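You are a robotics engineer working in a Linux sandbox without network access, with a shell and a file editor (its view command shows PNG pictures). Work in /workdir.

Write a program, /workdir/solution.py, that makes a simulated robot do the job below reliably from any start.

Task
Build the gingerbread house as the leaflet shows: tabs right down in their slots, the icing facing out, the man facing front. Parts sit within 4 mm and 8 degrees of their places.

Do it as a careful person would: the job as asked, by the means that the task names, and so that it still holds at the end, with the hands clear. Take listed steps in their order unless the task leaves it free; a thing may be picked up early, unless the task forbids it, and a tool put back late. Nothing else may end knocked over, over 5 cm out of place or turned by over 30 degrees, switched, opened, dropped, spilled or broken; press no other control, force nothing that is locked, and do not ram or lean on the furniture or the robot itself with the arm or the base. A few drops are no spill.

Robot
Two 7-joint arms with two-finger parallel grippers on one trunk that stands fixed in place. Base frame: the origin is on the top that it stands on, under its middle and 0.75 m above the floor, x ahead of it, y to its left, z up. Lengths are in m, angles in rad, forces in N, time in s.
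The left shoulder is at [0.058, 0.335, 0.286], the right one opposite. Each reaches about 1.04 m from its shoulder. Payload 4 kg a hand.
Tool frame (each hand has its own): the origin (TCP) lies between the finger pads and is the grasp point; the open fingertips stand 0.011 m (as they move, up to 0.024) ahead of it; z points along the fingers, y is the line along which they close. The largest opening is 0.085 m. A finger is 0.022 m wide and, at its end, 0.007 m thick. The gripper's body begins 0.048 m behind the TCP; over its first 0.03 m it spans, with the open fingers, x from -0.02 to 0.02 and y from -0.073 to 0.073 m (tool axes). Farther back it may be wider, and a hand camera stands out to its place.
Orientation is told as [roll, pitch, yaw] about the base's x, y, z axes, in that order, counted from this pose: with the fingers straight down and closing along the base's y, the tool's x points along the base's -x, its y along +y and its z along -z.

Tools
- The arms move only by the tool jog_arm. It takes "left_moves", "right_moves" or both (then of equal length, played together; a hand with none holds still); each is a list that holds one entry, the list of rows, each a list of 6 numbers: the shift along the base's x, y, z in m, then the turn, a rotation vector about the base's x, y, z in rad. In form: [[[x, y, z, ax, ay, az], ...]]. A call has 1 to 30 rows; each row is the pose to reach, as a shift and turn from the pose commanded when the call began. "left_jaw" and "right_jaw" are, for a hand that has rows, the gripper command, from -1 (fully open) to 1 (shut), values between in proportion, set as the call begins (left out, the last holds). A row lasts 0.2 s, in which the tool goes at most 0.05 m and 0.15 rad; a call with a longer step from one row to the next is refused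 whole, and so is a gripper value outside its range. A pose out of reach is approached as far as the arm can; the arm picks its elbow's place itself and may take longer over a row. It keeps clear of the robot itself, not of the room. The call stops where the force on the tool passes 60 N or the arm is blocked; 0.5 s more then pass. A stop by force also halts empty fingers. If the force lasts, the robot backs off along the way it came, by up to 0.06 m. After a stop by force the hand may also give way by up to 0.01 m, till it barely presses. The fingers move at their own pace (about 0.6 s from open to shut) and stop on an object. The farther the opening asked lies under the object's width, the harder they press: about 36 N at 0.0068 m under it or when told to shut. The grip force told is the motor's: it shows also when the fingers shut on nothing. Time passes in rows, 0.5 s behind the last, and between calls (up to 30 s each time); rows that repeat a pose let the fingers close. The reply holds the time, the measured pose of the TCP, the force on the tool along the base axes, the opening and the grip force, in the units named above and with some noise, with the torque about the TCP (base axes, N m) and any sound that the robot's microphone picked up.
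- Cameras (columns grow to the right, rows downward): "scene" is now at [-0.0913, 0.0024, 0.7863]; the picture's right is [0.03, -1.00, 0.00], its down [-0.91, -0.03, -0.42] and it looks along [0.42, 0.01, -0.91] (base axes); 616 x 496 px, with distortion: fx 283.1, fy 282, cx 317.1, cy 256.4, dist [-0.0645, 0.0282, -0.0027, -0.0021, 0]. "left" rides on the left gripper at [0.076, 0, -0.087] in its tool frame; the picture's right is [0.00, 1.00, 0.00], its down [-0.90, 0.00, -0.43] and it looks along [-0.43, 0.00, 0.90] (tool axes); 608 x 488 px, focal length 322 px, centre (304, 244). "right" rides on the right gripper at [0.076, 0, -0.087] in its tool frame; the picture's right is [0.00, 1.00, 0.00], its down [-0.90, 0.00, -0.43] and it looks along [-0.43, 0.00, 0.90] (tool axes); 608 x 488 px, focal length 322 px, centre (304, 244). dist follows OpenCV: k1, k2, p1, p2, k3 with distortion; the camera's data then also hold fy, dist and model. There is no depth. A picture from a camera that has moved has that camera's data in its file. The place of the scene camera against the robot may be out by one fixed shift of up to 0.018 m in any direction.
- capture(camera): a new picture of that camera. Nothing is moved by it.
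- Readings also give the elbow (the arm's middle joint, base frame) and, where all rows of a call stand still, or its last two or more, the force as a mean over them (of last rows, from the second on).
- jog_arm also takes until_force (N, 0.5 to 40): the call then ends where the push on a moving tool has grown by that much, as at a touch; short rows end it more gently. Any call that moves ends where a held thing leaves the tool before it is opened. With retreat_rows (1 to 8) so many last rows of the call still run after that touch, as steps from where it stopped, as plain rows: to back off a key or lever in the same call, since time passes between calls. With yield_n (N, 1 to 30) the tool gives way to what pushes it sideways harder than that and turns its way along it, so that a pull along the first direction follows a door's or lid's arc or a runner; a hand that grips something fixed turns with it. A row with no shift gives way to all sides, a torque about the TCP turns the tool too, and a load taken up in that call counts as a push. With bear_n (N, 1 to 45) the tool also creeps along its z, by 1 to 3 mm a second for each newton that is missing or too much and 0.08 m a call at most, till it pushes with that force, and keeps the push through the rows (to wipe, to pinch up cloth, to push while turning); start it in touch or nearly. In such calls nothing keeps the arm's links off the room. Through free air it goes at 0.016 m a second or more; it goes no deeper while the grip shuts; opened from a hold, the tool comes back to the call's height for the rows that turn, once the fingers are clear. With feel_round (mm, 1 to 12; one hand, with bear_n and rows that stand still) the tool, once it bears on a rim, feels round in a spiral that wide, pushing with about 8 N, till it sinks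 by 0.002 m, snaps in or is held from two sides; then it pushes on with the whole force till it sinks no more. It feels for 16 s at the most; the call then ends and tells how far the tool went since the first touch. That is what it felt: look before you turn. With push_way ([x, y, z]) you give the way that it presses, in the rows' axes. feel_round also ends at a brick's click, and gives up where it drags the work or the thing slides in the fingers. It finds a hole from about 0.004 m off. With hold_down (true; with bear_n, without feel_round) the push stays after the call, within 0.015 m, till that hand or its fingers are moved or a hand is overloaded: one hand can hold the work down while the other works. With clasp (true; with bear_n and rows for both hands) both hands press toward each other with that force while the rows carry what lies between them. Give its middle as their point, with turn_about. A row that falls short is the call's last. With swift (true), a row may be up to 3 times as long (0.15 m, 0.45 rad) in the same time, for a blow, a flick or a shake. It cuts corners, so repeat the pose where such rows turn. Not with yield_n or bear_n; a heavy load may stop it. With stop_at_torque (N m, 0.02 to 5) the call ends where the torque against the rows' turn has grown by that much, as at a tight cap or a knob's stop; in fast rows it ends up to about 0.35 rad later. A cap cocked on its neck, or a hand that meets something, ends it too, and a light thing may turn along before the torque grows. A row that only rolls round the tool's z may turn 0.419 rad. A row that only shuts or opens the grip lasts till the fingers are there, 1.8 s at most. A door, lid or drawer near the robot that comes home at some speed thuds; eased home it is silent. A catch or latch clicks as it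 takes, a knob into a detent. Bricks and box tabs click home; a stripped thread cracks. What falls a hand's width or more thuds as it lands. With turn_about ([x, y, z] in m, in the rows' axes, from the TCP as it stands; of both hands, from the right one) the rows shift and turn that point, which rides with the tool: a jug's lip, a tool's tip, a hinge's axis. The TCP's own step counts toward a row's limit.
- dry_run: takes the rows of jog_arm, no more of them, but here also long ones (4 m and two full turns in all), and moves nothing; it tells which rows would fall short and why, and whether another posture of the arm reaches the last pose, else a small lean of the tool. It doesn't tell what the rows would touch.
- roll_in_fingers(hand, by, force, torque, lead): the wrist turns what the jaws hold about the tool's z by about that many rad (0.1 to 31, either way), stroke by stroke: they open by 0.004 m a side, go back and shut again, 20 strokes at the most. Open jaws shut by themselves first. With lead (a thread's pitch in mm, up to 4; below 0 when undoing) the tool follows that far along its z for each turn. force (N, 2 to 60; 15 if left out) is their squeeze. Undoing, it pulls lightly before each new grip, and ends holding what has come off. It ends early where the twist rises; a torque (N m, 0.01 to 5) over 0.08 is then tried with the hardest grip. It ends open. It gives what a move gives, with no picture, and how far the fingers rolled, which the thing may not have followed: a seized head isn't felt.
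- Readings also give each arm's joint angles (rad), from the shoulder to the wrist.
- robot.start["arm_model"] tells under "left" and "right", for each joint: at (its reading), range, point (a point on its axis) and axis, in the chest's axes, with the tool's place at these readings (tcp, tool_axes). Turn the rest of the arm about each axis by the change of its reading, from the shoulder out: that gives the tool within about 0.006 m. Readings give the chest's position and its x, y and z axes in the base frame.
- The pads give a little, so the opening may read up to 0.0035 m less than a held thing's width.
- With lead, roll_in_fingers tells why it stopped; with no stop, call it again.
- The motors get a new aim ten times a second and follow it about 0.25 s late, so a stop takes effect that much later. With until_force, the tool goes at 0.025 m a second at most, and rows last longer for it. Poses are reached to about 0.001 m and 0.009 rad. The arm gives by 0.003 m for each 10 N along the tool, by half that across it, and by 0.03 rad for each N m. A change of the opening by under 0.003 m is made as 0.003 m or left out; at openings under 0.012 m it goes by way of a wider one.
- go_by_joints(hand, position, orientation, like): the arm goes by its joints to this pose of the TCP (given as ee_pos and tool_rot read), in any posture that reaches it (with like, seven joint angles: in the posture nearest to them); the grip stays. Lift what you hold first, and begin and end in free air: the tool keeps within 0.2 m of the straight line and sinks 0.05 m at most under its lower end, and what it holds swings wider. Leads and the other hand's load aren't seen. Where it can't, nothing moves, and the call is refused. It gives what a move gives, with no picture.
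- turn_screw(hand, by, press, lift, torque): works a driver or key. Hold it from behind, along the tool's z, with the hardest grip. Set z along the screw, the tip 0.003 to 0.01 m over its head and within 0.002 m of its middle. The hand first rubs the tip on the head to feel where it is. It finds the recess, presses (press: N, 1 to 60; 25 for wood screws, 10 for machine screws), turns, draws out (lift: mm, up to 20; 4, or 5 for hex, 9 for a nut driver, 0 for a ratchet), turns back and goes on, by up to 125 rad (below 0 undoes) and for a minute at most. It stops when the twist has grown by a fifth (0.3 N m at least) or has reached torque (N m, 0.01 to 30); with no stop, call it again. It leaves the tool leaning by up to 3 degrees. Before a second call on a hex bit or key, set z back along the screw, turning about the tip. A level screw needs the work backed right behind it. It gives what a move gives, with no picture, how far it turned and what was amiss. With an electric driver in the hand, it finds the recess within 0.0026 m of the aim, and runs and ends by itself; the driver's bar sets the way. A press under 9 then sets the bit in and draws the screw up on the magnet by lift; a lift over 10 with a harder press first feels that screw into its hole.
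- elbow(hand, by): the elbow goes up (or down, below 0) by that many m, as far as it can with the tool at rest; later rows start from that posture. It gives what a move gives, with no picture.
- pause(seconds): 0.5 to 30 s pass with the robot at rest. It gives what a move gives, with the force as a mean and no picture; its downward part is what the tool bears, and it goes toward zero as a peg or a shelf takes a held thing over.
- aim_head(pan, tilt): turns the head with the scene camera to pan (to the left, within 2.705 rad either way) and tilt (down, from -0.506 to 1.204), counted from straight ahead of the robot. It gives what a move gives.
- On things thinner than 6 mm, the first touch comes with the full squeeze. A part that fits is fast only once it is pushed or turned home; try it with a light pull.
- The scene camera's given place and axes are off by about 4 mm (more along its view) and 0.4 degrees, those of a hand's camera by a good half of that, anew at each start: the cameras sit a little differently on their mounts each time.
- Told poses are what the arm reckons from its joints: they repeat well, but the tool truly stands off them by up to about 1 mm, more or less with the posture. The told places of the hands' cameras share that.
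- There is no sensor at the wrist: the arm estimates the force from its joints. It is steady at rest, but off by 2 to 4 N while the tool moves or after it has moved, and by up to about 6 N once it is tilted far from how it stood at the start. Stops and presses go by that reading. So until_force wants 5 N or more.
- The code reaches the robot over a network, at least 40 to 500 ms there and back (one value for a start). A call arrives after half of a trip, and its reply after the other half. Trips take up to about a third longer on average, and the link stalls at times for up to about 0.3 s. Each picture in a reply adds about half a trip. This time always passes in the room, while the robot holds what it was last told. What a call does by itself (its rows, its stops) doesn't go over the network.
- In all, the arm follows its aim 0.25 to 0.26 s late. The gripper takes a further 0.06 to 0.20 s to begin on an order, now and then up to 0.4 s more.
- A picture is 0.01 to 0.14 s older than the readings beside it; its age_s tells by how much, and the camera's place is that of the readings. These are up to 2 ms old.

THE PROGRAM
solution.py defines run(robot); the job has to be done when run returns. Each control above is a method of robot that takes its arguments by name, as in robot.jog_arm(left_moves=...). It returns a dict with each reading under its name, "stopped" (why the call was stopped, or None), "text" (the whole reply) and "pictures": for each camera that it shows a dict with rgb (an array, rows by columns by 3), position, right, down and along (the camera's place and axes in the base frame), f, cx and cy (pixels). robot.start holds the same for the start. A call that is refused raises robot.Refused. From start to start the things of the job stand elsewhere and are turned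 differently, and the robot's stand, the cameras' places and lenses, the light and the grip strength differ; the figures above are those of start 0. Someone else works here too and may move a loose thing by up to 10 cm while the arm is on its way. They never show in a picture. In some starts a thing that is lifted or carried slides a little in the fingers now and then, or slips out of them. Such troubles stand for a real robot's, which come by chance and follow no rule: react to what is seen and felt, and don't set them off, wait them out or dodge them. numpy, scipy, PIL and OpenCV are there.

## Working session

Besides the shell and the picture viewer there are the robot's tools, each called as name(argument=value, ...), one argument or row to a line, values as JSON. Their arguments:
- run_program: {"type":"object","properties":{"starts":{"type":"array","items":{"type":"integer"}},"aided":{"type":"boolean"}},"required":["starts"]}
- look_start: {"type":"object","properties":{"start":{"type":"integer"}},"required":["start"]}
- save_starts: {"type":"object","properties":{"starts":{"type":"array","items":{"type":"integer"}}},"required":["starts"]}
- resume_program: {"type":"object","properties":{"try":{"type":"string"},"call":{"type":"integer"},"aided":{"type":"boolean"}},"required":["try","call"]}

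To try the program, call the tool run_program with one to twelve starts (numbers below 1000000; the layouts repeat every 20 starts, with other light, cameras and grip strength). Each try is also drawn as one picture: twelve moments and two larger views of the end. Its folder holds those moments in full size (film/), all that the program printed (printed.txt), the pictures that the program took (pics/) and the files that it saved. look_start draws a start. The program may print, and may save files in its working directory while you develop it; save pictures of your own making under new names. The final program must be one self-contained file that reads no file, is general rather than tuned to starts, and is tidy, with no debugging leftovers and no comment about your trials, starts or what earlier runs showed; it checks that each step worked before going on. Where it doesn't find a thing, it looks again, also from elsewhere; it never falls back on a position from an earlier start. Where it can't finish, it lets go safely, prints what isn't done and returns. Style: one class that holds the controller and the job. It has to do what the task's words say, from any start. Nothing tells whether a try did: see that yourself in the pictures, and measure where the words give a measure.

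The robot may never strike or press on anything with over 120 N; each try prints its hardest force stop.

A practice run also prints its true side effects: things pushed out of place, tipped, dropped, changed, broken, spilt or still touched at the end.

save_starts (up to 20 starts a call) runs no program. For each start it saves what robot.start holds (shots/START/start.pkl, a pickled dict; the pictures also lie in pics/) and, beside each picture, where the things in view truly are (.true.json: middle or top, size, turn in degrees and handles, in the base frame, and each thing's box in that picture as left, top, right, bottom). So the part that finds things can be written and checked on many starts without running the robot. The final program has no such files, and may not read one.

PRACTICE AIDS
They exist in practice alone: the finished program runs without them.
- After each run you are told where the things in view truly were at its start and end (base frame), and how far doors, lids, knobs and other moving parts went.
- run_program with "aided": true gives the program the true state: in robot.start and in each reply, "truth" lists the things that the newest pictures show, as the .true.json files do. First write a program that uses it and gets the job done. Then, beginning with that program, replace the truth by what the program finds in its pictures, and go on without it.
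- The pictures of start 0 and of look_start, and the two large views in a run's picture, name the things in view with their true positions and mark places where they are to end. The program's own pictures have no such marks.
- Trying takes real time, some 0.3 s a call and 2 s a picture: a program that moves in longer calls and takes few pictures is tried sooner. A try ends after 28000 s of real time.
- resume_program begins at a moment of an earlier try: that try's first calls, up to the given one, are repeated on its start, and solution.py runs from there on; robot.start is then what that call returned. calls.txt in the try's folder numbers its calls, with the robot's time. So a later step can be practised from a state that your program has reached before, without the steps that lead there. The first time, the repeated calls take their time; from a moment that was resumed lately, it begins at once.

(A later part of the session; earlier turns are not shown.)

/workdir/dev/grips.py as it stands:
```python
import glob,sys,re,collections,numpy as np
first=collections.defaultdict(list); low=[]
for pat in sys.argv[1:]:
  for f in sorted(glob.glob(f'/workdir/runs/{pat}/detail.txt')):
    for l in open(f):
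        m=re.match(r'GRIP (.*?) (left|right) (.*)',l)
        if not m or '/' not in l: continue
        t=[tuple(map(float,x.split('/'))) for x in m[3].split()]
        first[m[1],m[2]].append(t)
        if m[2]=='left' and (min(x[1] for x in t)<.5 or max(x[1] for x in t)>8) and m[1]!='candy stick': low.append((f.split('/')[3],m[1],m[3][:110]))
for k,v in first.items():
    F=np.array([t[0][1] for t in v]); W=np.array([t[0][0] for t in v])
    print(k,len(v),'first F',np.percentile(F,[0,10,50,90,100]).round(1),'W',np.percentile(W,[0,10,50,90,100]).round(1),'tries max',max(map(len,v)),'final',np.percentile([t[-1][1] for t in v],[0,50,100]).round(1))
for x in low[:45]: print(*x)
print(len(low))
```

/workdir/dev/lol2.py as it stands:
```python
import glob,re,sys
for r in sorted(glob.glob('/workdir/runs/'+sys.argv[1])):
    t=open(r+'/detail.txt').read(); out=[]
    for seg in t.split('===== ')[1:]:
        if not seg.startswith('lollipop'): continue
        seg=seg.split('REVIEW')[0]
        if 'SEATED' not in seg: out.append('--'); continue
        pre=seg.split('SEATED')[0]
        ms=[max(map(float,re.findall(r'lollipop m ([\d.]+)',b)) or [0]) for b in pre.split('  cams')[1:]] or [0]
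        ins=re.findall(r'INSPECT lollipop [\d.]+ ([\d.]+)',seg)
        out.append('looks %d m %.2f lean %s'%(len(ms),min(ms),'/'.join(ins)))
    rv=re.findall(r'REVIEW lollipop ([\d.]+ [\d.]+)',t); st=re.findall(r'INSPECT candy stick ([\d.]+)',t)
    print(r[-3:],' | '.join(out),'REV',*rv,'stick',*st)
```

run_program(
  starts=[166,167,168,169,170,171,172,173,174,175,176,177],
)

```text
start 166: the program ran to its end; ended at 993 s after 678 calls; force stops 0; side effects: none; picture: runs/023_start166/film.png
truly, at the start (base frame, m): door gable middle [0.263, -0.143, 0.076], turned 45.0 degrees; window gable middle [0.173, -0.053, 0.076], turned 45.0 degrees; gingerbread wall middle [0.581, 0.204, 0.043], turned 45.0 degrees; gingerbread wall middle [0.507, 0.278, 0.043], turned 45.0 degrees; gingerbread fir middle [0.315, -0.251, 0.054], turned 45.0 degrees; gingerbread fir middle [0.704, 0.152, 0.054], turned 45.0 degrees; gingerbread man middle [0.376, -0.192, 0.05], turned 45.0 degrees; gingerbread roof middle [0.121, -0.197, 0.05], turned 135.0 degrees; gingerbread roof middle [0.646, 0.328, 0.05], turned -45.0 degrees; candy stick middle [0.542, -0.097, 0.02], turned 52.0 degrees; lollipop middle [0.643, 0.092, 0.049], turned 45.0 degrees; lollipop middle [0.76, 0.209, 0.049], turned 45.0 degrees; gingerbread leaflet middle [0.23, 0.237, 0.133], turned 45.0 degrees; gingerbread ground middle [0.407, 0.053, 0.019], turned 45.0 degrees; gingerbread work board middle [0.435, 0.032, 0.013], turned 45.0 degrees
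truly, at the end (base frame, m): door gable middle [0.427, 0.032, 0.08], turned 45.0 degrees; window gable middle [0.355, 0.104, 0.08], turned -135.0 degrees; gingerbread wall middle [0.353, 0.031, 0.047], turned -45.0 degrees; gingerbread wall middle [0.429, 0.106, 0.047], turned 135.0 degrees; gingerbread fir middle [0.39, -0.06, 0.058], turned 45.0 degrees; gingerbread fir middle [0.52, 0.07, 0.058], turned 45.0 degrees; gingerbread man middle [0.437, -0.029, 0.054], turned 44.0 degrees; gingerbread roof middle [0.421, 0.099, 0.104], turned 135.0 degrees; gingerbread roof middle [0.361, 0.038, 0.104], turned -45.0 degrees; candy stick middle [0.391, 0.068, 0.14], turned 135.0 degrees; lollipop middle [0.458, 0.147, 0.052], turned 45.0 degrees; lollipop middle [0.313, 0.001, 0.052], turned 45.0 degrees; gingerbread ground middle [0.407, 0.053, 0.019], turned 45.0 degrees; gingerbread leaflet middle [0.23, 0.237, 0.133], turned 45.0 degrees; gingerbread work board middle [0.435, 0.032, 0.013], turned 45.0 degrees
truly, parts that move: coffee mill crank turns from 0 (shut) to 360 (open) degrees: -0 at the start, -0 to -0 on the way, -0 at the end; spinner lid turns from 0 (shut) to 100 (open) degrees: -0 at the start, -0 to -0 on the way, -0 at the end; spinner basket turns from 0 (shut) to 360 (open) degrees: -0 at the start, -0 to -0 on the way, -0 at the end
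lollipop: the fingers found no hold on it
lollipop: the fingers found no hold on it
lollipop: the fingers found no hold on it
lollipop: the fingers found no hold on it
lollipop: the fingers found no hold on it
lollipop: the fingers found no hold on it
lollipop: the fingers found no hold on it
lollipop: the fingers found no hold on it
lollipop: the fingers found no hold on it
lollipop: the fingers found no hold on it
The house is built.
calls 678 t 993.0 site [405.22  53.52  27.94   0.09   0.02  44.91]

start 167: the program ran to its end; ended at 714 s after 354 calls; force stops 0; side effects: none; picture: runs/023_start167/film.png
truly, at the start (base frame, m): door gable middle [0.298, -0.107, 0.076], turned 45.0 degrees; window gable middle [0.209, -0.018, 0.076], turned 45.0 degrees; gingerbread wall middle [0.616, 0.239, 0.043], turned 45.0 degrees; gingerbread wall middle [0.542, 0.314, 0.043], turned 45.0 degrees; gingerbread fir middle [0.35, -0.216, 0.054], turned 45.0 degrees; gingerbread fir middle [0.739, 0.187, 0.054], turned 45.0 degrees; gingerbread man middle [0.411, -0.157, 0.05], turned 45.0 degrees; gingerbread roof middle [0.157, -0.162, 0.05], turned 135.0 degrees; gingerbread roof middle [0.681, 0.363, 0.05], turned -45.0 degrees; candy stick middle [0.604, -0.02, 0.02], turned -150.0 degrees; lollipop middle [0.679, 0.127, 0.049], turned 45.0 degrees; lollipop middle [0.796, 0.244, 0.049], turned 45.0 degrees; gingerbread leaflet middle [0.265, 0.272, 0.133], turned 45.0 degrees; gingerbread ground middle [0.442, 0.088, 0.019], turned 45.0 degrees; gingerbread work board middle [0.47, 0.067, 0.013], turned 45.0 degrees
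truly, at the end (base frame, m): door gable middle [0.463, 0.067, 0.08], turned 45.0 degrees; window gable middle [0.391, 0.139, 0.08], turned -135.0 degrees; gingerbread wall middle [0.389, 0.067, 0.047], turned -45.0 degrees; gingerbread wall middle [0.464, 0.142, 0.047], turned 135.0 degrees; gingerbread fir middle [0.425, -0.025, 0.058], turned 45.0 degrees; gingerbread fir middle [0.556, 0.105, 0.058], turned 45.0 degrees; gingerbread man middle [0.473, 0.006, 0.054], turned 45.0 degrees; gingerbread roof middle [0.457, 0.134, 0.104], turned 135.0 degrees; gingerbread roof middle [0.397, 0.073, 0.104], turned -45.0 degrees; candy stick middle [0.426, 0.103, 0.14], turned 135.0 degrees; lollipop middle [0.493, 0.183, 0.052], turned 45.0 degrees; lollipop middle [0.348, 0.036, 0.052], turned 45.0 degrees; gingerbread ground middle [0.442, 0.088, 0.019], turned 45.0 degrees; gingerbread leaflet middle [0.265, 0.272, 0.133], turned 45.0 degrees; gingerbread work board middle [0.47, 0.067, 0.013], turned 45.0 degrees
truly, parts that move: coffee mill crank turns from 0 (shut) to 360 (open) degrees: -0 at the start, -0 to -0 on the way, -0 at the end; spinner lid turns from 0 (shut) to 100 (open) degrees: -0 at the start, -0 to -0 on the way, -0 at the end; spinner basket turns from 0 (shut) to 360 (open) degrees: -0 at the start, -0 to -0 on the way, -0 at the end
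The house is built.
calls 354 t 713.5 site [441.8   88.89  25.68   0.14   0.07  44.95]

start 168: the program ran to its end; ended at 789 s after 538 calls; force stops 0; side effects: none; picture: runs/023_start168/film.png
truly, at the start (base frame, m): door gable middle [0.263, -0.143, 0.076], turned 45.0 degrees; window gable middle [0.173, -0.053, 0.076], turned 45.0 degrees; gingerbread wall middle [0.581, 0.204, 0.043], turned 45.0 degrees; gingerbread wall middle [0.507, 0.278, 0.043], turned 45.0 degrees; gingerbread fir middle [0.315, -0.251, 0.054], turned 45.0 degrees; gingerbread fir middle [0.704, 0.152, 0.054], turned 45.0 degrees; gingerbread man middle [0.376, -0.192, 0.05], turned 45.0 degrees; gingerbread roof middle [0.121, -0.197, 0.05], turned 135.0 degrees; gingerbread roof middle [0.646, 0.328, 0.05], turned -45.0 degrees; candy stick middle [0.524, -0.057, 0.02], turned 45.0 degrees; lollipop middle [0.643, 0.092, 0.049], turned 45.0 degrees; lollipop middle [0.76, 0.209, 0.049], turned 45.0 degrees; gingerbread ground middle [0.407, 0.053, 0.019], turned 45.0 degrees; gingerbread leaflet middle [0.23, 0.237, 0.133], turned 45.0 degrees; gingerbread work board middle [0.435, 0.032, 0.013], turned 45.0 degrees
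truly, at the end (base frame, m): door gable middle [0.428, 0.032, 0.08], turned 45.0 degrees; window gable middle [0.356, 0.104, 0.08], turned -135.0 degrees; gingerbread wall middle [0.353, 0.031, 0.047], turned -45.0 degrees; gingerbread wall middle [0.428, 0.106, 0.047], turned 135.0 degrees; gingerbread fir middle [0.39, -0.06, 0.058], turned 45.0 degrees; gingerbread fir middle [0.52, 0.07, 0.058], turned 45.0 degrees; gingerbread man middle [0.438, -0.029, 0.054], turned 45.0 degrees; gingerbread roof middle [0.422, 0.098, 0.104], turned 135.0 degrees; gingerbread roof middle [0.362, 0.038, 0.104], turned -45.0 degrees; candy stick middle [0.391, 0.067, 0.14], turned -45.0 degrees; lollipop middle [0.458, 0.147, 0.052], turned 45.0 degrees; lollipop middle [0.312, 0.001, 0.052], turned 45.0 degrees; gingerbread ground middle [0.407, 0.053, 0.019], turned 45.0 degrees; gingerbread leaflet middle [0.23, 0.237, 0.133], turned 45.0 degrees; gingerbread work board middle [0.435, 0.032, 0.013], turned 45.0 degrees
truly, parts that move: coffee mill crank turns from 0 (shut) to 360 (open) degrees: -0 at the start, -0 to -0 on the way, -0 at the end; spinner lid turns from 0 (shut) to 100 (open) degrees: -0 at the start, -0 to -0 on the way, -0 at the end; spinner basket turns from 0 (shut) to 360 (open) degrees: -0 at the start, -0 to -0 on the way, -0 at the end
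lollipop: the fingers found no hold on it
lollipop: the fingers found no hold on it
lollipop: the fingers found no hold on it
lollipop: the fingers found no hold on it
lollipop: the fingers found no hold on it
lollipop: the fingers found no hold on it
The house is built.
calls 538 t 788.6 site [406.55  52.81  25.46   0.07   0.06  45.02]

start 169: the program ran to its end; ended at 509 s after 328 calls; force stops 0; side effects: none; picture: runs/023_start169/film.png
truly, at the start (base frame, m): door gable middle [0.263, -0.143, 0.076], turned 45.0 degrees; window gable middle [0.173, -0.053, 0.076], turned 45.0 degrees; gingerbread wall middle [0.581, 0.204, 0.043], turned 45.0 degrees; gingerbread wall middle [0.507, 0.278, 0.043], turned 45.0 degrees; gingerbread fir middle [0.315, -0.251, 0.054], turned 45.0 degrees; gingerbread fir middle [0.704, 0.152, 0.054], turned 45.0 degrees; gingerbread man middle [0.376, -0.192, 0.05], turned 45.0 degrees; gingerbread roof middle [0.121, -0.197, 0.05], turned 135.0 degrees; gingerbread roof middle [0.646, 0.328, 0.05], turned -45.0 degrees; candy stick middle [0.622, 0.02, 0.02], turned -130.0 degrees; lollipop middle [0.643, 0.092, 0.049], turned 45.0 degrees; lollipop middle [0.76, 0.209, 0.049], turned 45.0 degrees; gingerbread ground middle [0.407, 0.053, 0.019], turned 45.0 degrees; gingerbread work board middle [0.435, 0.032, 0.013], turned 45.0 degrees; gingerbread leaflet middle [0.23, 0.237, 0.133], turned 45.0 degrees
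truly, at the end (base frame, m): door gable middle [0.428, 0.032, 0.08], turned 45.0 degrees; window gable middle [0.356, 0.104, 0.08], turned -135.0 degrees; gingerbread wall middle [0.354, 0.031, 0.047], turned -45.0 degrees; gingerbread wall middle [0.429, 0.105, 0.047], turned 135.0 degrees; gingerbread fir middle [0.39, -0.06, 0.058], turned 45.0 degrees; gingerbread fir middle [0.52, 0.07, 0.058], turned 45.0 degrees; gingerbread man middle [0.438, -0.029, 0.054], turned 45.0 degrees; gingerbread roof middle [0.421, 0.099, 0.104], turned 135.0 degrees; gingerbread roof middle [0.362, 0.038, 0.104], turned -45.0 degrees; candy stick middle [0.391, 0.068, 0.14], turned 135.0 degrees; lollipop middle [0.458, 0.147, 0.052], turned 45.0 degrees; lollipop middle [0.313, 0.001, 0.052], turned 45.0 degrees; gingerbread ground middle [0.407, 0.053, 0.019], turned 45.0 degrees; gingerbread leaflet middle [0.23, 0.237, 0.133], turned 45.0 degrees; gingerbread work board middle [0.435, 0.032, 0.013], turned 45.0 degrees
truly, parts that move: coffee mill crank turns from 0 (shut) to 360 (open) degrees: -0 at the start, -0 to -0 on the way, -0 at the end; spinner lid turns from 0 (shut) to 100 (open) degrees: -0 at the start, -0 to -0 on the way, -0 at the end; spinner basket turns from 0 (shut) to 360 (open) degrees: -0 at the start, -0 to -0 on the way, -0 at the end
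The house is built.
calls 328 t 509.0 site [406.51  53.1   25.81  -0.02   0.06  45.07]

start 170: the program ran to its end; ended at 648 s after 433 calls; force stops 0; side effects: none; picture: runs/023_start170/film.png
truly, at the start (base frame, m): door gable middle [0.263, -0.143, 0.076], turned 45.0 degrees; window gable middle [0.173, -0.053, 0.076], turned 45.0 degrees; gingerbread wall middle [0.581, 0.204, 0.043], turned 45.0 degrees; gingerbread wall middle [0.507, 0.278, 0.043], turned 45.0 degrees; gingerbread fir middle [0.315, -0.251, 0.054], turned 45.0 degrees; gingerbread fir middle [0.704, 0.152, 0.054], turned 45.0 degrees; gingerbread man middle [0.376, -0.192, 0.05], turned 45.0 degrees; gingerbread roof middle [0.121, -0.197, 0.05], turned 135.0 degrees; gingerbread roof middle [0.646, 0.328, 0.05], turned -45.0 degrees; candy stick middle [0.524, -0.057, 0.02], turned 45.0 degrees; lollipop middle [0.643, 0.092, 0.049], turned 45.0 degrees; lollipop middle [0.76, 0.209, 0.049], turned 45.0 degrees; gingerbread leaflet middle [0.227, 0.239, 0.133], turned 46.0 degrees; gingerbread ground middle [0.407, 0.053, 0.019], turned 45.0 degrees; gingerbread work board middle [0.435, 0.032, 0.013], turned 45.0 degrees
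truly, at the end (base frame, m): door gable middle [0.428, 0.032, 0.08], turned 45.0 degrees; window gable middle [0.355, 0.104, 0.08], turned -135.0 degrees; gingerbread wall middle [0.354, 0.032, 0.047], turned -46.0 degrees; gingerbread wall middle [0.429, 0.106, 0.047], turned 135.0 degrees; gingerbread fir middle [0.39, -0.06, 0.058], turned 45.0 degrees; gingerbread fir middle [0.52, 0.07, 0.058], turned 45.0 degrees; gingerbread man middle [0.437, -0.029, 0.054], turned 44.0 degrees; gingerbread roof middle [0.422, 0.098, 0.104], turned 135.0 degrees; gingerbread roof middle [0.362, 0.038, 0.104], turned -45.0 degrees; candy stick middle [0.391, 0.067, 0.14], turned -45.0 degrees; lollipop middle [0.458, 0.147, 0.052], turned 45.0 degrees; lollipop middle [0.313, 0.002, 0.052], turned 45.0 degrees; gingerbread ground middle [0.407, 0.053, 0.019], turned 45.0 degrees; gingerbread leaflet middle [0.227, 0.239, 0.133], turned 46.0 degrees; gingerbread work board middle [0.435, 0.032, 0.013], turned 45.0 degrees
truly, parts that move: coffee mill crank turns from 0 (shut) to 360 (open) degrees: -0 at the start, -0 to -0 on the way, -0 at the end; spinner lid turns from 0 (shut) to 100 (open) degrees: -0 at the start, -0 to -0 on the way, -0 at the end; spinner basket turns from 0 (shut) to 360 (open) degrees: -0 at the start, -0 to -0 on the way, -0 at the end
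The house is built.
calls 433 t 648.2 site [406.86  53.05  26.17   0.02   0.07  44.99]

start 171: the program ran to its end; ended at 991 s after 628 calls; force stops 0; side effects: none; picture: runs/023_start171/film.png
truly, at the start (base frame, m): door gable middle [0.263, -0.143, 0.076], turned 45.0 degrees; window gable middle [0.173, -0.053, 0.076], turned 45.0 degrees; gingerbread wall middle [0.581, 0.204, 0.043], turned 45.0 degrees; gingerbread wall middle [0.507, 0.278, 0.043], turned 45.0 degrees; gingerbread fir middle [0.315, -0.251, 0.054], turned 45.0 degrees; gingerbread fir middle [0.704, 0.152, 0.054], turned 45.0 degrees; gingerbread man middle [0.376, -0.192, 0.05], turned 45.0 degrees; gingerbread roof middle [0.121, -0.197, 0.05], turned 135.0 degrees; gingerbread roof middle [0.646, 0.328, 0.05], turned -45.0 degrees; candy stick middle [0.602, -0.018, 0.02], turned 36.0 degrees; lollipop middle [0.643, 0.092, 0.049], turned 45.0 degrees; lollipop middle [0.76, 0.209, 0.049], turned 45.0 degrees; gingerbread leaflet middle [0.216, 0.221, 0.133], turned 45.0 degrees; gingerbread ground middle [0.407, 0.053, 0.019], turned 45.0 degrees; gingerbread work board middle [0.435, 0.032, 0.013], turned 45.0 degrees
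truly, at the end (base frame, m): door gable middle [0.427, 0.032, 0.08], turned 45.0 degrees; window gable middle [0.356, 0.104, 0.08], turned -135.0 degrees; gingerbread wall middle [0.354, 0.031, 0.047], turned -45.0 degrees; gingerbread wall middle [0.429, 0.106, 0.047], turned 135.0 degrees; gingerbread fir middle [0.39, -0.06, 0.058], turned 45.0 degrees; gingerbread fir middle [0.52, 0.07, 0.058], turned 45.0 degrees; gingerbread man middle [0.437, -0.029, 0.054], turned 44.0 degrees; gingerbread roof middle [0.421, 0.098, 0.104], turned 135.0 degrees; gingerbread roof middle [0.362, 0.037, 0.104], turned -45.0 degrees; candy stick middle [0.392, 0.069, 0.14], turned -45.0 degrees; lollipop middle [0.458, 0.147, 0.052], turned 45.0 degrees; lollipop middle [0.313, 0.002, 0.052], turned 45.0 degrees; gingerbread ground middle [0.406, 0.053, 0.019], turned 45.0 degrees; gingerbread leaflet middle [0.216, 0.221, 0.133], turned 45.0 degrees; gingerbread work board middle [0.435, 0.032, 0.013], turned 45.0 degrees
truly, parts that move: coffee mill crank turns from 0 (shut) to 360 (open) degrees: -0 at the start, -0 to -0 on the way, -0 at the end; spinner lid turns from 0 (shut) to 100 (open) degrees: -0 at the start, -0 to -0 on the way, -0 at the end; spinner basket turns from 0 (shut) to 360 (open) degrees: -0 at the start, -0 to -0 on the way, -0 at the end
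The house is built.
calls 628 t 991.3 site [405.79  52.65  26.04   0.08   0.05  44.94]

start 172: the program ran to its end; ended at 606 s after 331 calls; force stops 0; side effects: gh man is still touched; picture: runs/023_start172/film.png
truly, at the start (base frame, m): door gable middle [0.263, -0.143, 0.076], turned 45.0 degrees; window gable middle [0.173, -0.053, 0.076], turned 45.0 degrees; gingerbread wall middle [0.581, 0.204, 0.043], turned 45.0 degrees; gingerbread wall middle [0.507, 0.278, 0.043], turned 45.0 degrees; gingerbread fir middle [0.315, -0.251, 0.054], turned 45.0 degrees; gingerbread fir middle [0.704, 0.152, 0.054], turned 45.0 degrees; gingerbread man middle [0.376, -0.192, 0.05], turned 45.0 degrees; gingerbread roof middle [0.121, -0.197, 0.05], turned 135.0 degrees; gingerbread roof middle [0.646, 0.328, 0.05], turned -45.0 degrees; candy stick middle [0.524, -0.057, 0.02], turned 45.0 degrees; lollipop middle [0.643, 0.092, 0.049], turned 45.0 degrees; lollipop middle [0.76, 0.209, 0.049], turned 45.0 degrees; gingerbread leaflet middle [0.227, 0.232, 0.133], turned 45.0 degrees; gingerbread ground middle [0.407, 0.053, 0.019], turned 45.0 degrees; gingerbread work board middle [0.435, 0.032, 0.013], turned 45.0 degrees; spinner lid middle [0.503, 0.649, 0.156], turned to -0.0 degrees (shut 0.0, open 100.0)
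truly, at the end (base frame, m): door gable middle [0.428, 0.032, 0.08], turned 45.0 degrees; window gable middle [0.355, 0.104, 0.08], turned -135.0 degrees; gingerbread wall middle [0.354, 0.031, 0.047], turned -45.0 degrees; gingerbread wall middle [0.428, 0.106, 0.047], turned 135.0 degrees; gingerbread fir middle [0.315, -0.251, 0.054], turned 45.0 degrees; gingerbread man middle [0.377, -0.177, 0.203], turned 38.0 degrees; gingerbread roof middle [0.422, 0.098, 0.104], turned 135.0 degrees; gingerbread roof middle [0.362, 0.037, 0.104], turned -45.0 degrees; candy stick middle [0.391, 0.068, 0.14], turned -45.0 degrees; lollipop middle [0.458, 0.147, 0.052], turned 45.0 degrees; lollipop middle [0.313, 0.001, 0.052], turned 45.0 degrees; gingerbread work board middle [0.435, 0.032, 0.013], turned 45.0 degrees; gingerbread ground middle [0.407, 0.053, 0.019], turned 45.0 degrees
truly, parts that move: spinner lid turns from 0 (shut) to 100 (open) degrees: -0 at the start, -0 to -0 on the way, -0 at the end; coffee mill crank turns from 0 (shut) to 360 (open) degrees: -0 at the start, -0 to -0 on the way, -0 at the end; spinner basket turns from 0 (shut) to 360 (open) degrees: -0 at the start, -0 to -0 on the way, -0 at the end
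man: a move through free air did not arrive
man: a move through free air did not arrive
man: a move through free air did not arrive
man: a move through free air did not arrive
man: a move through free air did not arrive
man: a move through free air did not arrive
man: a move through free air did not arrive
man: a move through free air did not arrive
man: a move through free air did not arrive
a move through free air did not arrive
Not done: man, fir, fir
calls 331 t 605.3 site [406.48  53.45  26.72   0.13   0.05  44.88]

start 173: the program ran to its end; ended at 531 s after 336 calls; force stops 0; side effects: none; picture: runs/023_start173/film.png
truly, at the start (base frame, m): door gable middle [0.263, -0.143, 0.076], turned 45.0 degrees; window gable middle [0.173, -0.053, 0.076], turned 45.0 degrees; gingerbread wall middle [0.581, 0.204, 0.043], turned 45.0 degrees; gingerbread wall middle [0.507, 0.278, 0.043], turned 45.0 degrees; gingerbread fir middle [0.315, -0.251, 0.054], turned 45.0 degrees; gingerbread fir middle [0.704, 0.152, 0.054], turned 45.0 degrees; gingerbread man middle [0.376, -0.192, 0.05], turned 45.0 degrees; gingerbread roof middle [0.121, -0.197, 0.05], turned 135.0 degrees; gingerbread roof middle [0.646, 0.328, 0.05], turned -45.0 degrees; candy stick middle [0.606, 0.003, 0.02], turned 51.0 degrees; lollipop middle [0.645, 0.093, 0.049], turned 45.0 degrees; lollipop middle [0.761, 0.209, 0.049], turned 45.0 degrees; gingerbread ground middle [0.407, 0.053, 0.019], turned 45.0 degrees; gingerbread work board middle [0.435, 0.032, 0.013], turned 45.0 degrees; gingerbread leaflet middle [0.23, 0.237, 0.133], turned 45.0 degrees
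truly, at the end (base frame, m): door gable middle [0.428, 0.032, 0.08], turned 45.0 degrees; window gable middle [0.356, 0.104, 0.08], turned -135.0 degrees; gingerbread wall middle [0.354, 0.031, 0.047], turned -45.0 degrees; gingerbread wall middle [0.429, 0.106, 0.047], turned 135.0 degrees; gingerbread fir middle [0.39, -0.06, 0.058], turned 45.0 degrees; gingerbread fir middle [0.52, 0.07, 0.058], turned 44.0 degrees; gingerbread man middle [0.437, -0.029, 0.054], turned 45.0 degrees; gingerbread roof middle [0.421, 0.098, 0.104], turned 135.0 degrees; gingerbread roof middle [0.361, 0.038, 0.104], turned -45.0 degrees; candy stick middle [0.391, 0.068, 0.14], turned -45.0 degrees; lollipop middle [0.458, 0.147, 0.052], turned 45.0 degrees; lollipop middle [0.313, 0.001, 0.052], turned 45.0 degrees; gingerbread ground middle [0.407, 0.053, 0.019], turned 45.0 degrees; gingerbread leaflet middle [0.23, 0.237, 0.133], turned 45.0 degrees; gingerbread work board middle [0.435, 0.032, 0.013], turned 45.0 degrees
truly, parts that move: coffee mill crank turns from 0 (shut) to 360 (open) degrees: -0 at the start, -0 to -0 on the way, -0 at the end; spinner lid turns from 0 (shut) to 100 (open) degrees: -0 at the start, -0 to -0 on the way, -0 at the end; spinner basket turns from 0 (shut) to 360 (open) degrees: -0 at the start, -0 to -0 on the way, -0 at the end
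The house is built.
calls 336 t 531.1 site [406.83  53.39  25.48   0.02  -0.02  44.9 ]

start 174: the program ran to its end; ended at 613 s after 404 calls; force stops 0; side effects: none; picture: runs/023_start174/film.png
truly, at the start (base frame, m): door gable middle [0.263, -0.143, 0.076], turned 45.0 degrees; window gable middle [0.173, -0.053, 0.076], turned 45.0 degrees; gingerbread wall middle [0.581, 0.204, 0.043], turned 45.0 degrees; gingerbread wall middle [0.507, 0.278, 0.043], turned 45.0 degrees; gingerbread fir middle [0.315, -0.251, 0.054], turned 45.0 degrees; gingerbread fir middle [0.704, 0.152, 0.054], turned 45.0 degrees; gingerbread man middle [0.376, -0.192, 0.05], turned 45.0 degrees; gingerbread roof middle [0.121, -0.197, 0.05], turned 135.0 degrees; gingerbread roof middle [0.646, 0.328, 0.05], turned -45.0 degrees; candy stick middle [0.601, -0.016, 0.02], turned -142.0 degrees; lollipop middle [0.643, 0.092, 0.049], turned 45.0 degrees; lollipop middle [0.76, 0.209, 0.049], turned 45.0 degrees; gingerbread leaflet middle [0.3, 0.312, 0.133], turned 45.0 degrees; gingerbread ground middle [0.407, 0.053, 0.019], turned 45.0 degrees; gingerbread work board middle [0.435, 0.032, 0.013], turned 45.0 degrees
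truly, at the end (base frame, m): door gable middle [0.427, 0.032, 0.08], turned 45.0 degrees; window gable middle [0.355, 0.104, 0.08], turned -135.0 degrees; gingerbread wall middle [0.354, 0.031, 0.047], turned -45.0 degrees; gingerbread wall middle [0.429, 0.106, 0.047], turned 135.0 degrees; gingerbread fir middle [0.39, -0.06, 0.058], turned 45.0 degrees; gingerbread fir middle [0.52, 0.071, 0.058], turned 45.0 degrees; gingerbread man middle [0.437, -0.029, 0.054], turned 45.0 degrees; gingerbread roof middle [0.421, 0.098, 0.104], turned 135.0 degrees; gingerbread roof middle [0.361, 0.037, 0.104], turned -45.0 degrees; candy stick middle [0.392, 0.069, 0.14], turned 135.0 degrees; lollipop middle [0.458, 0.147, 0.052], turned 45.0 degrees; lollipop middle [0.312, 0.001, 0.052], turned 45.0 degrees; gingerbread leaflet middle [0.3, 0.312, 0.133], turned 45.0 degrees; gingerbread ground middle [0.407, 0.053, 0.019], turned 45.0 degrees; gingerbread work board middle [0.435, 0.032, 0.013], turned 45.0 degrees
truly, parts that move: coffee mill crank turns from 0 (shut) to 360 (open) degrees: -0 at the start, -0 to -0 on the way, -0 at the end; spinner lid turns from 0 (shut) to 100 (open) degrees: -0 at the start, -0 to -0 on the way, -0 at the end; spinner basket turns from 0 (shut) to 360 (open) degrees: -0 at the start, -0 to -0 on the way, -0 at the end
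man: it does not go into its place
The house is built.
calls 404 t 612.7 site [407.12  53.29  26.06   0.02   0.04  45.01]

start 175: the program ran to its end; ended at 507 s after 311 calls; force stops 0; side effects: none; picture: runs/023_start175/film.png
truly, at the start (base frame, m): door gable middle [0.298, -0.107, 0.076], turned 45.0 degrees; window gable middle [0.209, -0.018, 0.076], turned 45.0 degrees; gingerbread wall middle [0.616, 0.239, 0.043], turned 45.0 degrees; gingerbread wall middle [0.542, 0.314, 0.043], turned 45.0 degrees; gingerbread fir middle [0.35, -0.216, 0.054], turned 45.0 degrees; gingerbread fir middle [0.739, 0.187, 0.054], turned 45.0 degrees; gingerbread man middle [0.411, -0.157, 0.05], turned 45.0 degrees; gingerbread roof middle [0.157, -0.162, 0.05], turned 135.0 degrees; gingerbread roof middle [0.681, 0.363, 0.05], turned -45.0 degrees; candy stick middle [0.559, -0.022, 0.02], turned 45.0 degrees; lollipop middle [0.679, 0.127, 0.049], turned 45.0 degrees; lollipop middle [0.796, 0.244, 0.049], turned 45.0 degrees; gingerbread leaflet middle [0.265, 0.272, 0.133], turned 45.0 degrees; gingerbread ground middle [0.442, 0.088, 0.019], turned 45.0 degrees; gingerbread work board middle [0.47, 0.067, 0.013], turned 45.0 degrees
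truly, at the end (base frame, m): door gable middle [0.463, 0.067, 0.08], turned 44.0 degrees; window gable middle [0.391, 0.14, 0.08], turned -135.0 degrees; gingerbread wall middle [0.389, 0.067, 0.047], turned -45.0 degrees; gingerbread wall middle [0.464, 0.141, 0.047], turned 135.0 degrees; gingerbread fir middle [0.426, -0.025, 0.058], turned 45.0 degrees; gingerbread fir middle [0.555, 0.105, 0.058], turned 45.0 degrees; gingerbread man middle [0.473, 0.007, 0.054], turned 44.0 degrees; gingerbread roof middle [0.457, 0.134, 0.104], turned 135.0 degrees; gingerbread roof middle [0.397, 0.073, 0.104], turned -45.0 degrees; candy stick middle [0.425, 0.103, 0.14], turned -45.0 degrees; lollipop middle [0.494, 0.182, 0.052], turned 45.0 degrees; lollipop middle [0.348, 0.036, 0.052], turned 45.0 degrees; gingerbread ground middle [0.442, 0.088, 0.019], turned 45.0 degrees; gingerbread leaflet middle [0.265, 0.272, 0.133], turned 45.0 degrees; gingerbread work board middle [0.47, 0.067, 0.013], turned 45.0 degrees
truly, parts that move: coffee mill crank turns from 0 (shut) to 360 (open) degrees: -0 at the start, -0 to -0 on the way, -0 at the end; spinner lid turns from 0 (shut) to 100 (open) degrees: -0 at the start, -0 to -0 on the way, -0 at the end; spinner basket turns from 0 (shut) to 360 (open) degrees: -0 at the start, -0 to -0 on the way, -0 at the end
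The house is built.
calls 311 t 506.6 site [442.28  88.37  25.72   0.04   0.04  44.98]

start 176: the program ran to its end; ended at 513 s after 327 calls; force stops 0; side effects: none; picture: runs/023_start176/film.png
truly, at the start (base frame, m): door gable middle [0.263, -0.143, 0.076], turned 45.0 degrees; window gable middle [0.173, -0.053, 0.076], turned 45.0 degrees; gingerbread wall middle [0.581, 0.204, 0.043], turned 45.0 degrees; gingerbread wall middle [0.507, 0.278, 0.043], turned 45.0 degrees; gingerbread fir middle [0.315, -0.251, 0.054], turned 45.0 degrees; gingerbread fir middle [0.704, 0.152, 0.054], turned 45.0 degrees; gingerbread man middle [0.376, -0.192, 0.05], turned 45.0 degrees; gingerbread roof middle [0.121, -0.197, 0.05], turned 135.0 degrees; gingerbread roof middle [0.646, 0.328, 0.05], turned -45.0 degrees; candy stick middle [0.516, -0.113, 0.02], turned 10.0 degrees; lollipop middle [0.643, 0.092, 0.049], turned 45.0 degrees; lollipop middle [0.76, 0.209, 0.049], turned 45.0 degrees; gingerbread ground middle [0.407, 0.053, 0.019], turned 45.0 degrees; gingerbread leaflet middle [0.225, 0.234, 0.133], turned 45.0 degrees; gingerbread work board middle [0.435, 0.032, 0.013], turned 45.0 degrees
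truly, at the end (base frame, m): door gable middle [0.428, 0.032, 0.08], turned 45.0 degrees; window gable middle [0.356, 0.104, 0.08], turned -135.0 degrees; gingerbread wall middle [0.354, 0.031, 0.047], turned -45.0 degrees; gingerbread wall middle [0.429, 0.105, 0.047], turned 135.0 degrees; gingerbread fir middle [0.39, -0.06, 0.058], turned 45.0 degrees; gingerbread fir middle [0.52, 0.07, 0.058], turned 45.0 degrees; gingerbread man middle [0.438, -0.029, 0.054], turned 45.0 degrees; gingerbread roof middle [0.421, 0.099, 0.104], turned 135.0 degrees; gingerbread roof middle [0.362, 0.038, 0.104], turned -45.0 degrees; candy stick middle [0.391, 0.069, 0.14], turned -45.0 degrees; lollipop middle [0.458, 0.147, 0.052], turned 45.0 degrees; lollipop middle [0.312, 0.001, 0.052], turned 45.0 degrees; gingerbread ground middle [0.407, 0.053, 0.019], turned 45.0 degrees; gingerbread leaflet middle [0.225, 0.234, 0.133], turned 45.0 degrees; gingerbread work board middle [0.435, 0.032, 0.013], turned 45.0 degrees
truly, parts that move: spinner lid turns from 0 (shut) to 100 (open) degrees: -0 at the start, -0 to -0 on the way, -0 at the end; spinner basket turns from 0 (shut) to 360 (open) degrees: -0 at the start, -0 to -0 on the way, -0 at the end; coffee mill crank turns from 0 (shut) to 360 (open) degrees: -0 at the start, -0 to -0 on the way, -0 at the end
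The house is built.
calls 327 t 513.2 site [406.87  53.22  25.65   0.12   0.06  45.11]

start 177: the program ran to its end; ended at 561 s after 355 calls; force stops 0; side effects: none; picture: runs/023_start177/film.png
truly, at the start (base frame, m): door gable middle [0.263, -0.143, 0.076], turned 45.0 degrees; window gable middle [0.173, -0.053, 0.076], turned 45.0 degrees; gingerbread wall middle [0.581, 0.204, 0.043], turned 45.0 degrees; gingerbread wall middle [0.507, 0.278, 0.043], turned 45.0 degrees; gingerbread fir middle [0.315, -0.251, 0.054], turned 45.0 degrees; gingerbread fir middle [0.704, 0.152, 0.054], turned 45.0 degrees; gingerbread man middle [0.376, -0.192, 0.05], turned 45.0 degrees; gingerbread roof middle [0.121, -0.197, 0.05], turned 135.0 degrees; gingerbread roof middle [0.646, 0.328, 0.05], turned -45.0 degrees; candy stick middle [0.238, -0.085, 0.02], turned -129.0 degrees; lollipop middle [0.643, 0.092, 0.049], turned 45.0 degrees; lollipop middle [0.76, 0.209, 0.049], turned 45.0 degrees; gingerbread leaflet middle [0.23, 0.237, 0.133], turned 45.0 degrees; gingerbread ground middle [0.407, 0.053, 0.019], turned 45.0 degrees; gingerbread work board middle [0.435, 0.032, 0.013], turned 45.0 degrees
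truly, at the end (base frame, m): door gable middle [0.427, 0.032, 0.08], turned 45.0 degrees; window gable middle [0.355, 0.104, 0.08], turned -135.0 degrees; gingerbread wall middle [0.354, 0.031, 0.047], turned -45.0 degrees; gingerbread wall middle [0.429, 0.106, 0.047], turned 135.0 degrees; gingerbread fir middle [0.39, -0.06, 0.058], turned 45.0 degrees; gingerbread fir middle [0.52, 0.07, 0.058], turned 45.0 degrees; gingerbread man middle [0.437, -0.029, 0.054], turned 44.0 degrees; gingerbread roof middle [0.422, 0.097, 0.104], turned 135.0 degrees; gingerbread roof middle [0.362, 0.037, 0.104], turned -45.0 degrees; candy stick middle [0.391, 0.069, 0.14], turned -45.0 degrees; lollipop middle [0.458, 0.147, 0.052], turned 45.0 degrees; lollipop middle [0.312, 0.002, 0.052], turned 45.0 degrees; gingerbread ground middle [0.407, 0.053, 0.019], turned 45.0 degrees; gingerbread leaflet middle [0.23, 0.237, 0.133], turned 45.0 degrees; gingerbread work board middle [0.435, 0.032, 0.013], turned 45.0 degrees
truly, parts that move: coffee mill crank turns from 0 (shut) to 360 (open) degrees: -0 at the start, -0 to -0 on the way, -0 at the end; spinner lid turns from 0 (shut) to 100 (open) degrees: -0 at the start, -0 to -0 on the way, -0 at the end; spinner basket turns from 0 (shut) to 360 (open) degrees: -0 at the start, -0 to -0 on the way, -0 at the end
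The house is built.
calls 355 t 561.1 site [406.12  53.55  26.3    0.12   0.1   45.01]
```

```bash
cd /workdir; L=$(grep -n "^===== man" runs/023_start172/detail.txt | cut -d: -f1); sed -n "$((L-3)),$((L+16))p" runs/023_start172/detail.txt | grep -v "^  fit\|^  cams" | sed -E 's/; the commanded.* jL/ jL/; s/  +/ /g; s/\[ /[/g' | cut -c1-330; grep -h "GRIP lolli" runs/023_start166/detail.txt runs/023_start168/detail.txt | cut -c15-150 | awk 'NR<5||NR%3==0'; grep -h "^GRIP" runs/023_start166/detail.txt | grep -v lolli | cut -c5-110
```

```text
INSPECT lollipop 0.6 0.6 m 0.81/119
===== man call 286
plan man [-0. -3.64 58.12 9.42 -9.42 89.64] gaps [17.95 10.29]
287 526.7 jog 13 r [-260.3 -499.5 249.7] F [0.1, 1.1, -1.5] w 0.0853 0.1 jL [1.8 0.7 0.9 1.7 -0.1 1. -1.8] jR [-0.1 0.6 0.4 1.2 -0.2 1.4 -0.5]
288 531.0 jog 17 l [-194.4 -165.2 99.5] F [0.0, 1.0, -2.5] w 0.0536 0.1 jL [1. 1.1 0.2 0.6 -0.2 1.6 -0.1] jR [-0.1 0.6 0.4 1.2 -0.2 1.4 -0.5]
plan man [-0. -3.64 58.12 9.42 -9.42 89.64] gaps [17.66 10.29]
290 534.8 jog 8 lU [-194.9 -154. 45.1] F [-1.2, -0.1, -1.4] w 0.0536 0.0 
291 536.8 jog 2 l [-194.7 -153.9 45. ] F [-1.1, -0.1, -1.5] w 0.0428 0.1 stopped in row 2 (left hand): the held thing left the tool; the commanded pose is now the 
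292 538.1 jog 1 l [-194.7 -153.9 45.1] F [-1.0, -0.1, -1.5] w 0.0477 0.0 
293 539.5 jog 2 l [-194.7 -153.9 45.1] F [-1.1, -0.1, -1.5] w 0.0416 0.1 
294 540.8 jog 1 l [-194.7 -153.9 45.1] F [-1.1, -0.2, -1.5] w 0.0477 0.0 
295 542.3 jog 2 l [-194.8 -154. 45.2] F [-1.1, -0.2, -1.4] w 0.0412 1.3 
296 543.7 jog 1 l [-194.8 -154. 45.1] F [-1.1, -0.2, -1.5] w 0.0473 0.0 
297 545.1 jog 2 l [-194.9 -153.9 45.1] F [-1.1, -0.2, -1.4] w 0.0412 1.3 
298 546.4 jog 1 l [-194.9 -153.9 45.1] F [-1.0, -0.2, -1.5] w 0.0473 0.0 
299 547.9 jog 2 l [-194.8 -154. 45.2] F [-1.1, -0.1, -1.4] w 0.0407 1.6 
left 9.9/0.6 9.9/0.2 9.9/0.0 9.9/0.1 9.9/0.1 9.9/0.1 9.9/0.0 9.9/0.0 9.9/0.0 9.9/0.0 9.9/0.1 9.9/0.0 9.9/0.1 9.9/0.0
left 9.9/0.1 9.9/0.1 9.9/0.1 9.9/0.1 9.9/0.0 9.9/0.1 9.9/0.0 9.9/0.1 9.9/0.1 9.9/0.1 9.9/0.1 9.9/0.2 9.9/0.0 9.9/0.1
left 9.9/0.1 9.9/0.1 9.9/0.0 9.9/0.2 9.9/0.1 9.9/0.1 9.9/0.1 9.9/0.0 9.9/0.0 9.9/0.1 9.9/0.0 9.9/0.1 9.9/0.0 9.9/0.1
left 9.9/0.1 9.9/0.0 9.9/0.0 9.9/0.0 9.9/0.1 9.9/0.0 9.9/0.0 9.9/0.1 9.9/0.0 9.9/0.0 9.9/0.0 9.9/0.2 9.9/0.0 9.9/0.1
left 9.9/0.0 9.9/0.1 9.9/0.2 9.9/0.0 9.9/0.0 9.9/0.0 9.9/0.1 9.9/0.0 9.9/0.0 9.9/0.0 9.9/0.0 9.9/0.0 9.9/0.1 9.9/0.1
left 9.9/1.7 9.9/0.7 9.9/0.7 9.9/0.2 9.9/0.1 9.9/0.0 9.9/0.0 9.9/0.0 9.9/0.1 9.9/0.1 9.9/0.1 9.9/0.1 9.9/0.1 9.9/0.1
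left 9.9/0.0 9.9/0.1 9.9/0.1 9.9/0.1 9.9/0.1 9.9/0.0 9.9/0.0 9.9/0.0 9.9/0.0 9.9/0.1 9.9/0.1 9.9/0.0 9.9/0.0 9.9/0.1
left 9.9/2.2
left 9.9/0.0 9.9/0.0 9.9/0.0 9.9/0.1 9.9/0.1 9.9/0.0 9.9/0.0 9.9/0.0 9.9/0.1 9.9/0.1 9.9/0.1 9.9/0.0 9.9/0.0 9.9/0.1
left 9.9/0.0 9.9/0.0 9.9/0.1 9.9/0.1 9.9/0.1 9.9/0.0 9.9/0.1 9.9/0.1 9.9/0.0 9.9/0.0 9.9/0.1 9.9/0.1 9.9/0.0 9.9/0.2
 window gable left 8.0/0.9 8.0/0.2 7.6/4.5
 door gable left 8.0/2.1 8.0/1.1 8.0/0.6 8.0/0.0 7.6/4.6
 wall left 8.0/1.8 8.0/1.0 8.0/0.5 8.0/0.1 8.0/0.0 7.6/4.4
 wall left 8.0/2.7 8.0/1.2 8.0/0.6 8.0/0.3 8.0/0.0 7.6/4.7
 roof left 7.1/0.4 6.9/2.4 6.9/3.7
 roof left 6.9/4.0
 candy stick left 16.1/6.0
 man left 43.2/2.4
 fir left 7.6/3.8
 fir left 8.0/1.8 8.0/0.9 8.0/0.2 8.0/0.1 8.0/0.0 7.6/4.0
```

```bash
cd /workdir && python3 dev/lol2.py "023_*"; python3 dev/grips.py "023_*" | head -9
```

```text
166 looks 4 m 0.46 lean 4.8/0.5 | looks 4 m 0.67 lean 0.7 REV 0.5 0.3 0.6 0.7 stick 0.3
167 looks 4 m 0.61 lean 1.2 | looks 4 m 0.75 lean 5.5/5.2/4.3/1.5 REV 0.7 0.7 0.7 0.6 stick 0.6
168 looks 4 m 0.54 lean 5.9/0.6 | looks 4 m 0.83 lean 5.4/0.5 REV 0.8 0.8 0.7 0.2 stick 1.3
169 looks 4 m 0.56 lean 5.6/0.5 | looks 4 m 0.71 lean 0.5 REV 0.7 0.9 0.6 0.4 stick 2.1
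170 looks 4 m 0.46 lean 5.6/5.3/1.0 | looks 4 m 0.86 lean 5.4/5.0/5.8/5.0/5.1/4.9/0.1 REV 0.7 0.4 0.5 0.6 stick 1.4
171 looks 4 m 0.46 lean 1.0 | looks 4 m 0.72 lean 5.0/5.0/5.2/5.3/4.8/4.9/5.2/5.4/5.0/5.1/5.3/3.0/5.1/5.2 | looks 1 m 0.00 lean 8.5/4.8/4.9/0.4 REV 3.4 9.0 0.5 0.6 stick 1.2
172 looks 4 m 0.60 lean 5.5/5.0/5.5/3.4/0.5 | looks 4 m 0.83 lean 0.6 REV stick 0.9
173 looks 4 m 0.51 lean 0.9 | looks 4 m 0.71 lean 5.4/1.0 REV 0.6 0.4 0.6 0.5 stick 0.4
174 looks 4 m 0.51 lean 5.0/1.9/4.9/1.5 | looks 4 m 0.80 lean 5.4/5.2/0.4 REV 0.7 0.3 0.7 0.4 stick 0.9
175 looks 4 m 0.56 lean 0.2 | looks 4 m 0.86 lean 0.2 REV 0.7 0.3 0.7 0.6 stick 1.5
176 looks 4 m 0.70 lean 0.4 | looks 4 m 0.87 lean 0.3 REV 0.6 0.3 0.5 0.7 stick 0.3
177 looks 4 m 0.55 lean 5.1/0.7 | looks 4 m 0.83 lean 0.5 REV 0.8 0.4 0.7 0.5 stick 0.2
('window gable', 'left') 12 first F [0.2 0.6 2.2 3.9 5.4] W [7.6 7.7 8.  8.1 8.2] tries max 5 final [3.1 4.1 5.4]
('door gable', 'left') 12 first F [1.4 1.5 2.2 2.6 2.9] W [7.9 7.9 8.  8.1 8.2] tries max 6 final [3.5 4.9 5.4]
('wall', 'left') 24 first F [1.4 1.5 2.4 3.  3.5] W [7.6 7.7 8.  8.1 8.2] tries max 7 final [2.7 4.6 5.4]
('roof', 'left') 24 first F [0.  0.  3.  4.5 5.3] W [6.6 6.6 6.8 7.2 7.3] tries max 6 final [2.4 3.6 5.3]
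('candy stick', 'left') 12 first F [3.9 5.4 6.  6.8 6.8] W [15.5 15.6 16.  16.1 16.1] tries max 1 final [3.9 6.  6.8]
('lollipop', 'left') 82 first F [ 0.   0.   1.4  2.9 19.6] W [ 9.2  9.7  9.9 10.1 10.1] tries max 14 final [ 0.   2.3 19.6]
('man', 'left') 12 first F [0.  0.  0.1 2.6 6.1] W [42.  42.2 43.2 44.9 44.9] tries max 9 final [1.6 2.2 6.1]
('fir', 'left') 22 first F [0.8 1.1 2.2 3.4 4.8] W [7.4 7.7 8.  8.1 8.2] tries max 6 final [ 2.6  4.8 24.9]
023_start166 window gable 8.0/0.9 8.0/0.2 7.6/4.5
```

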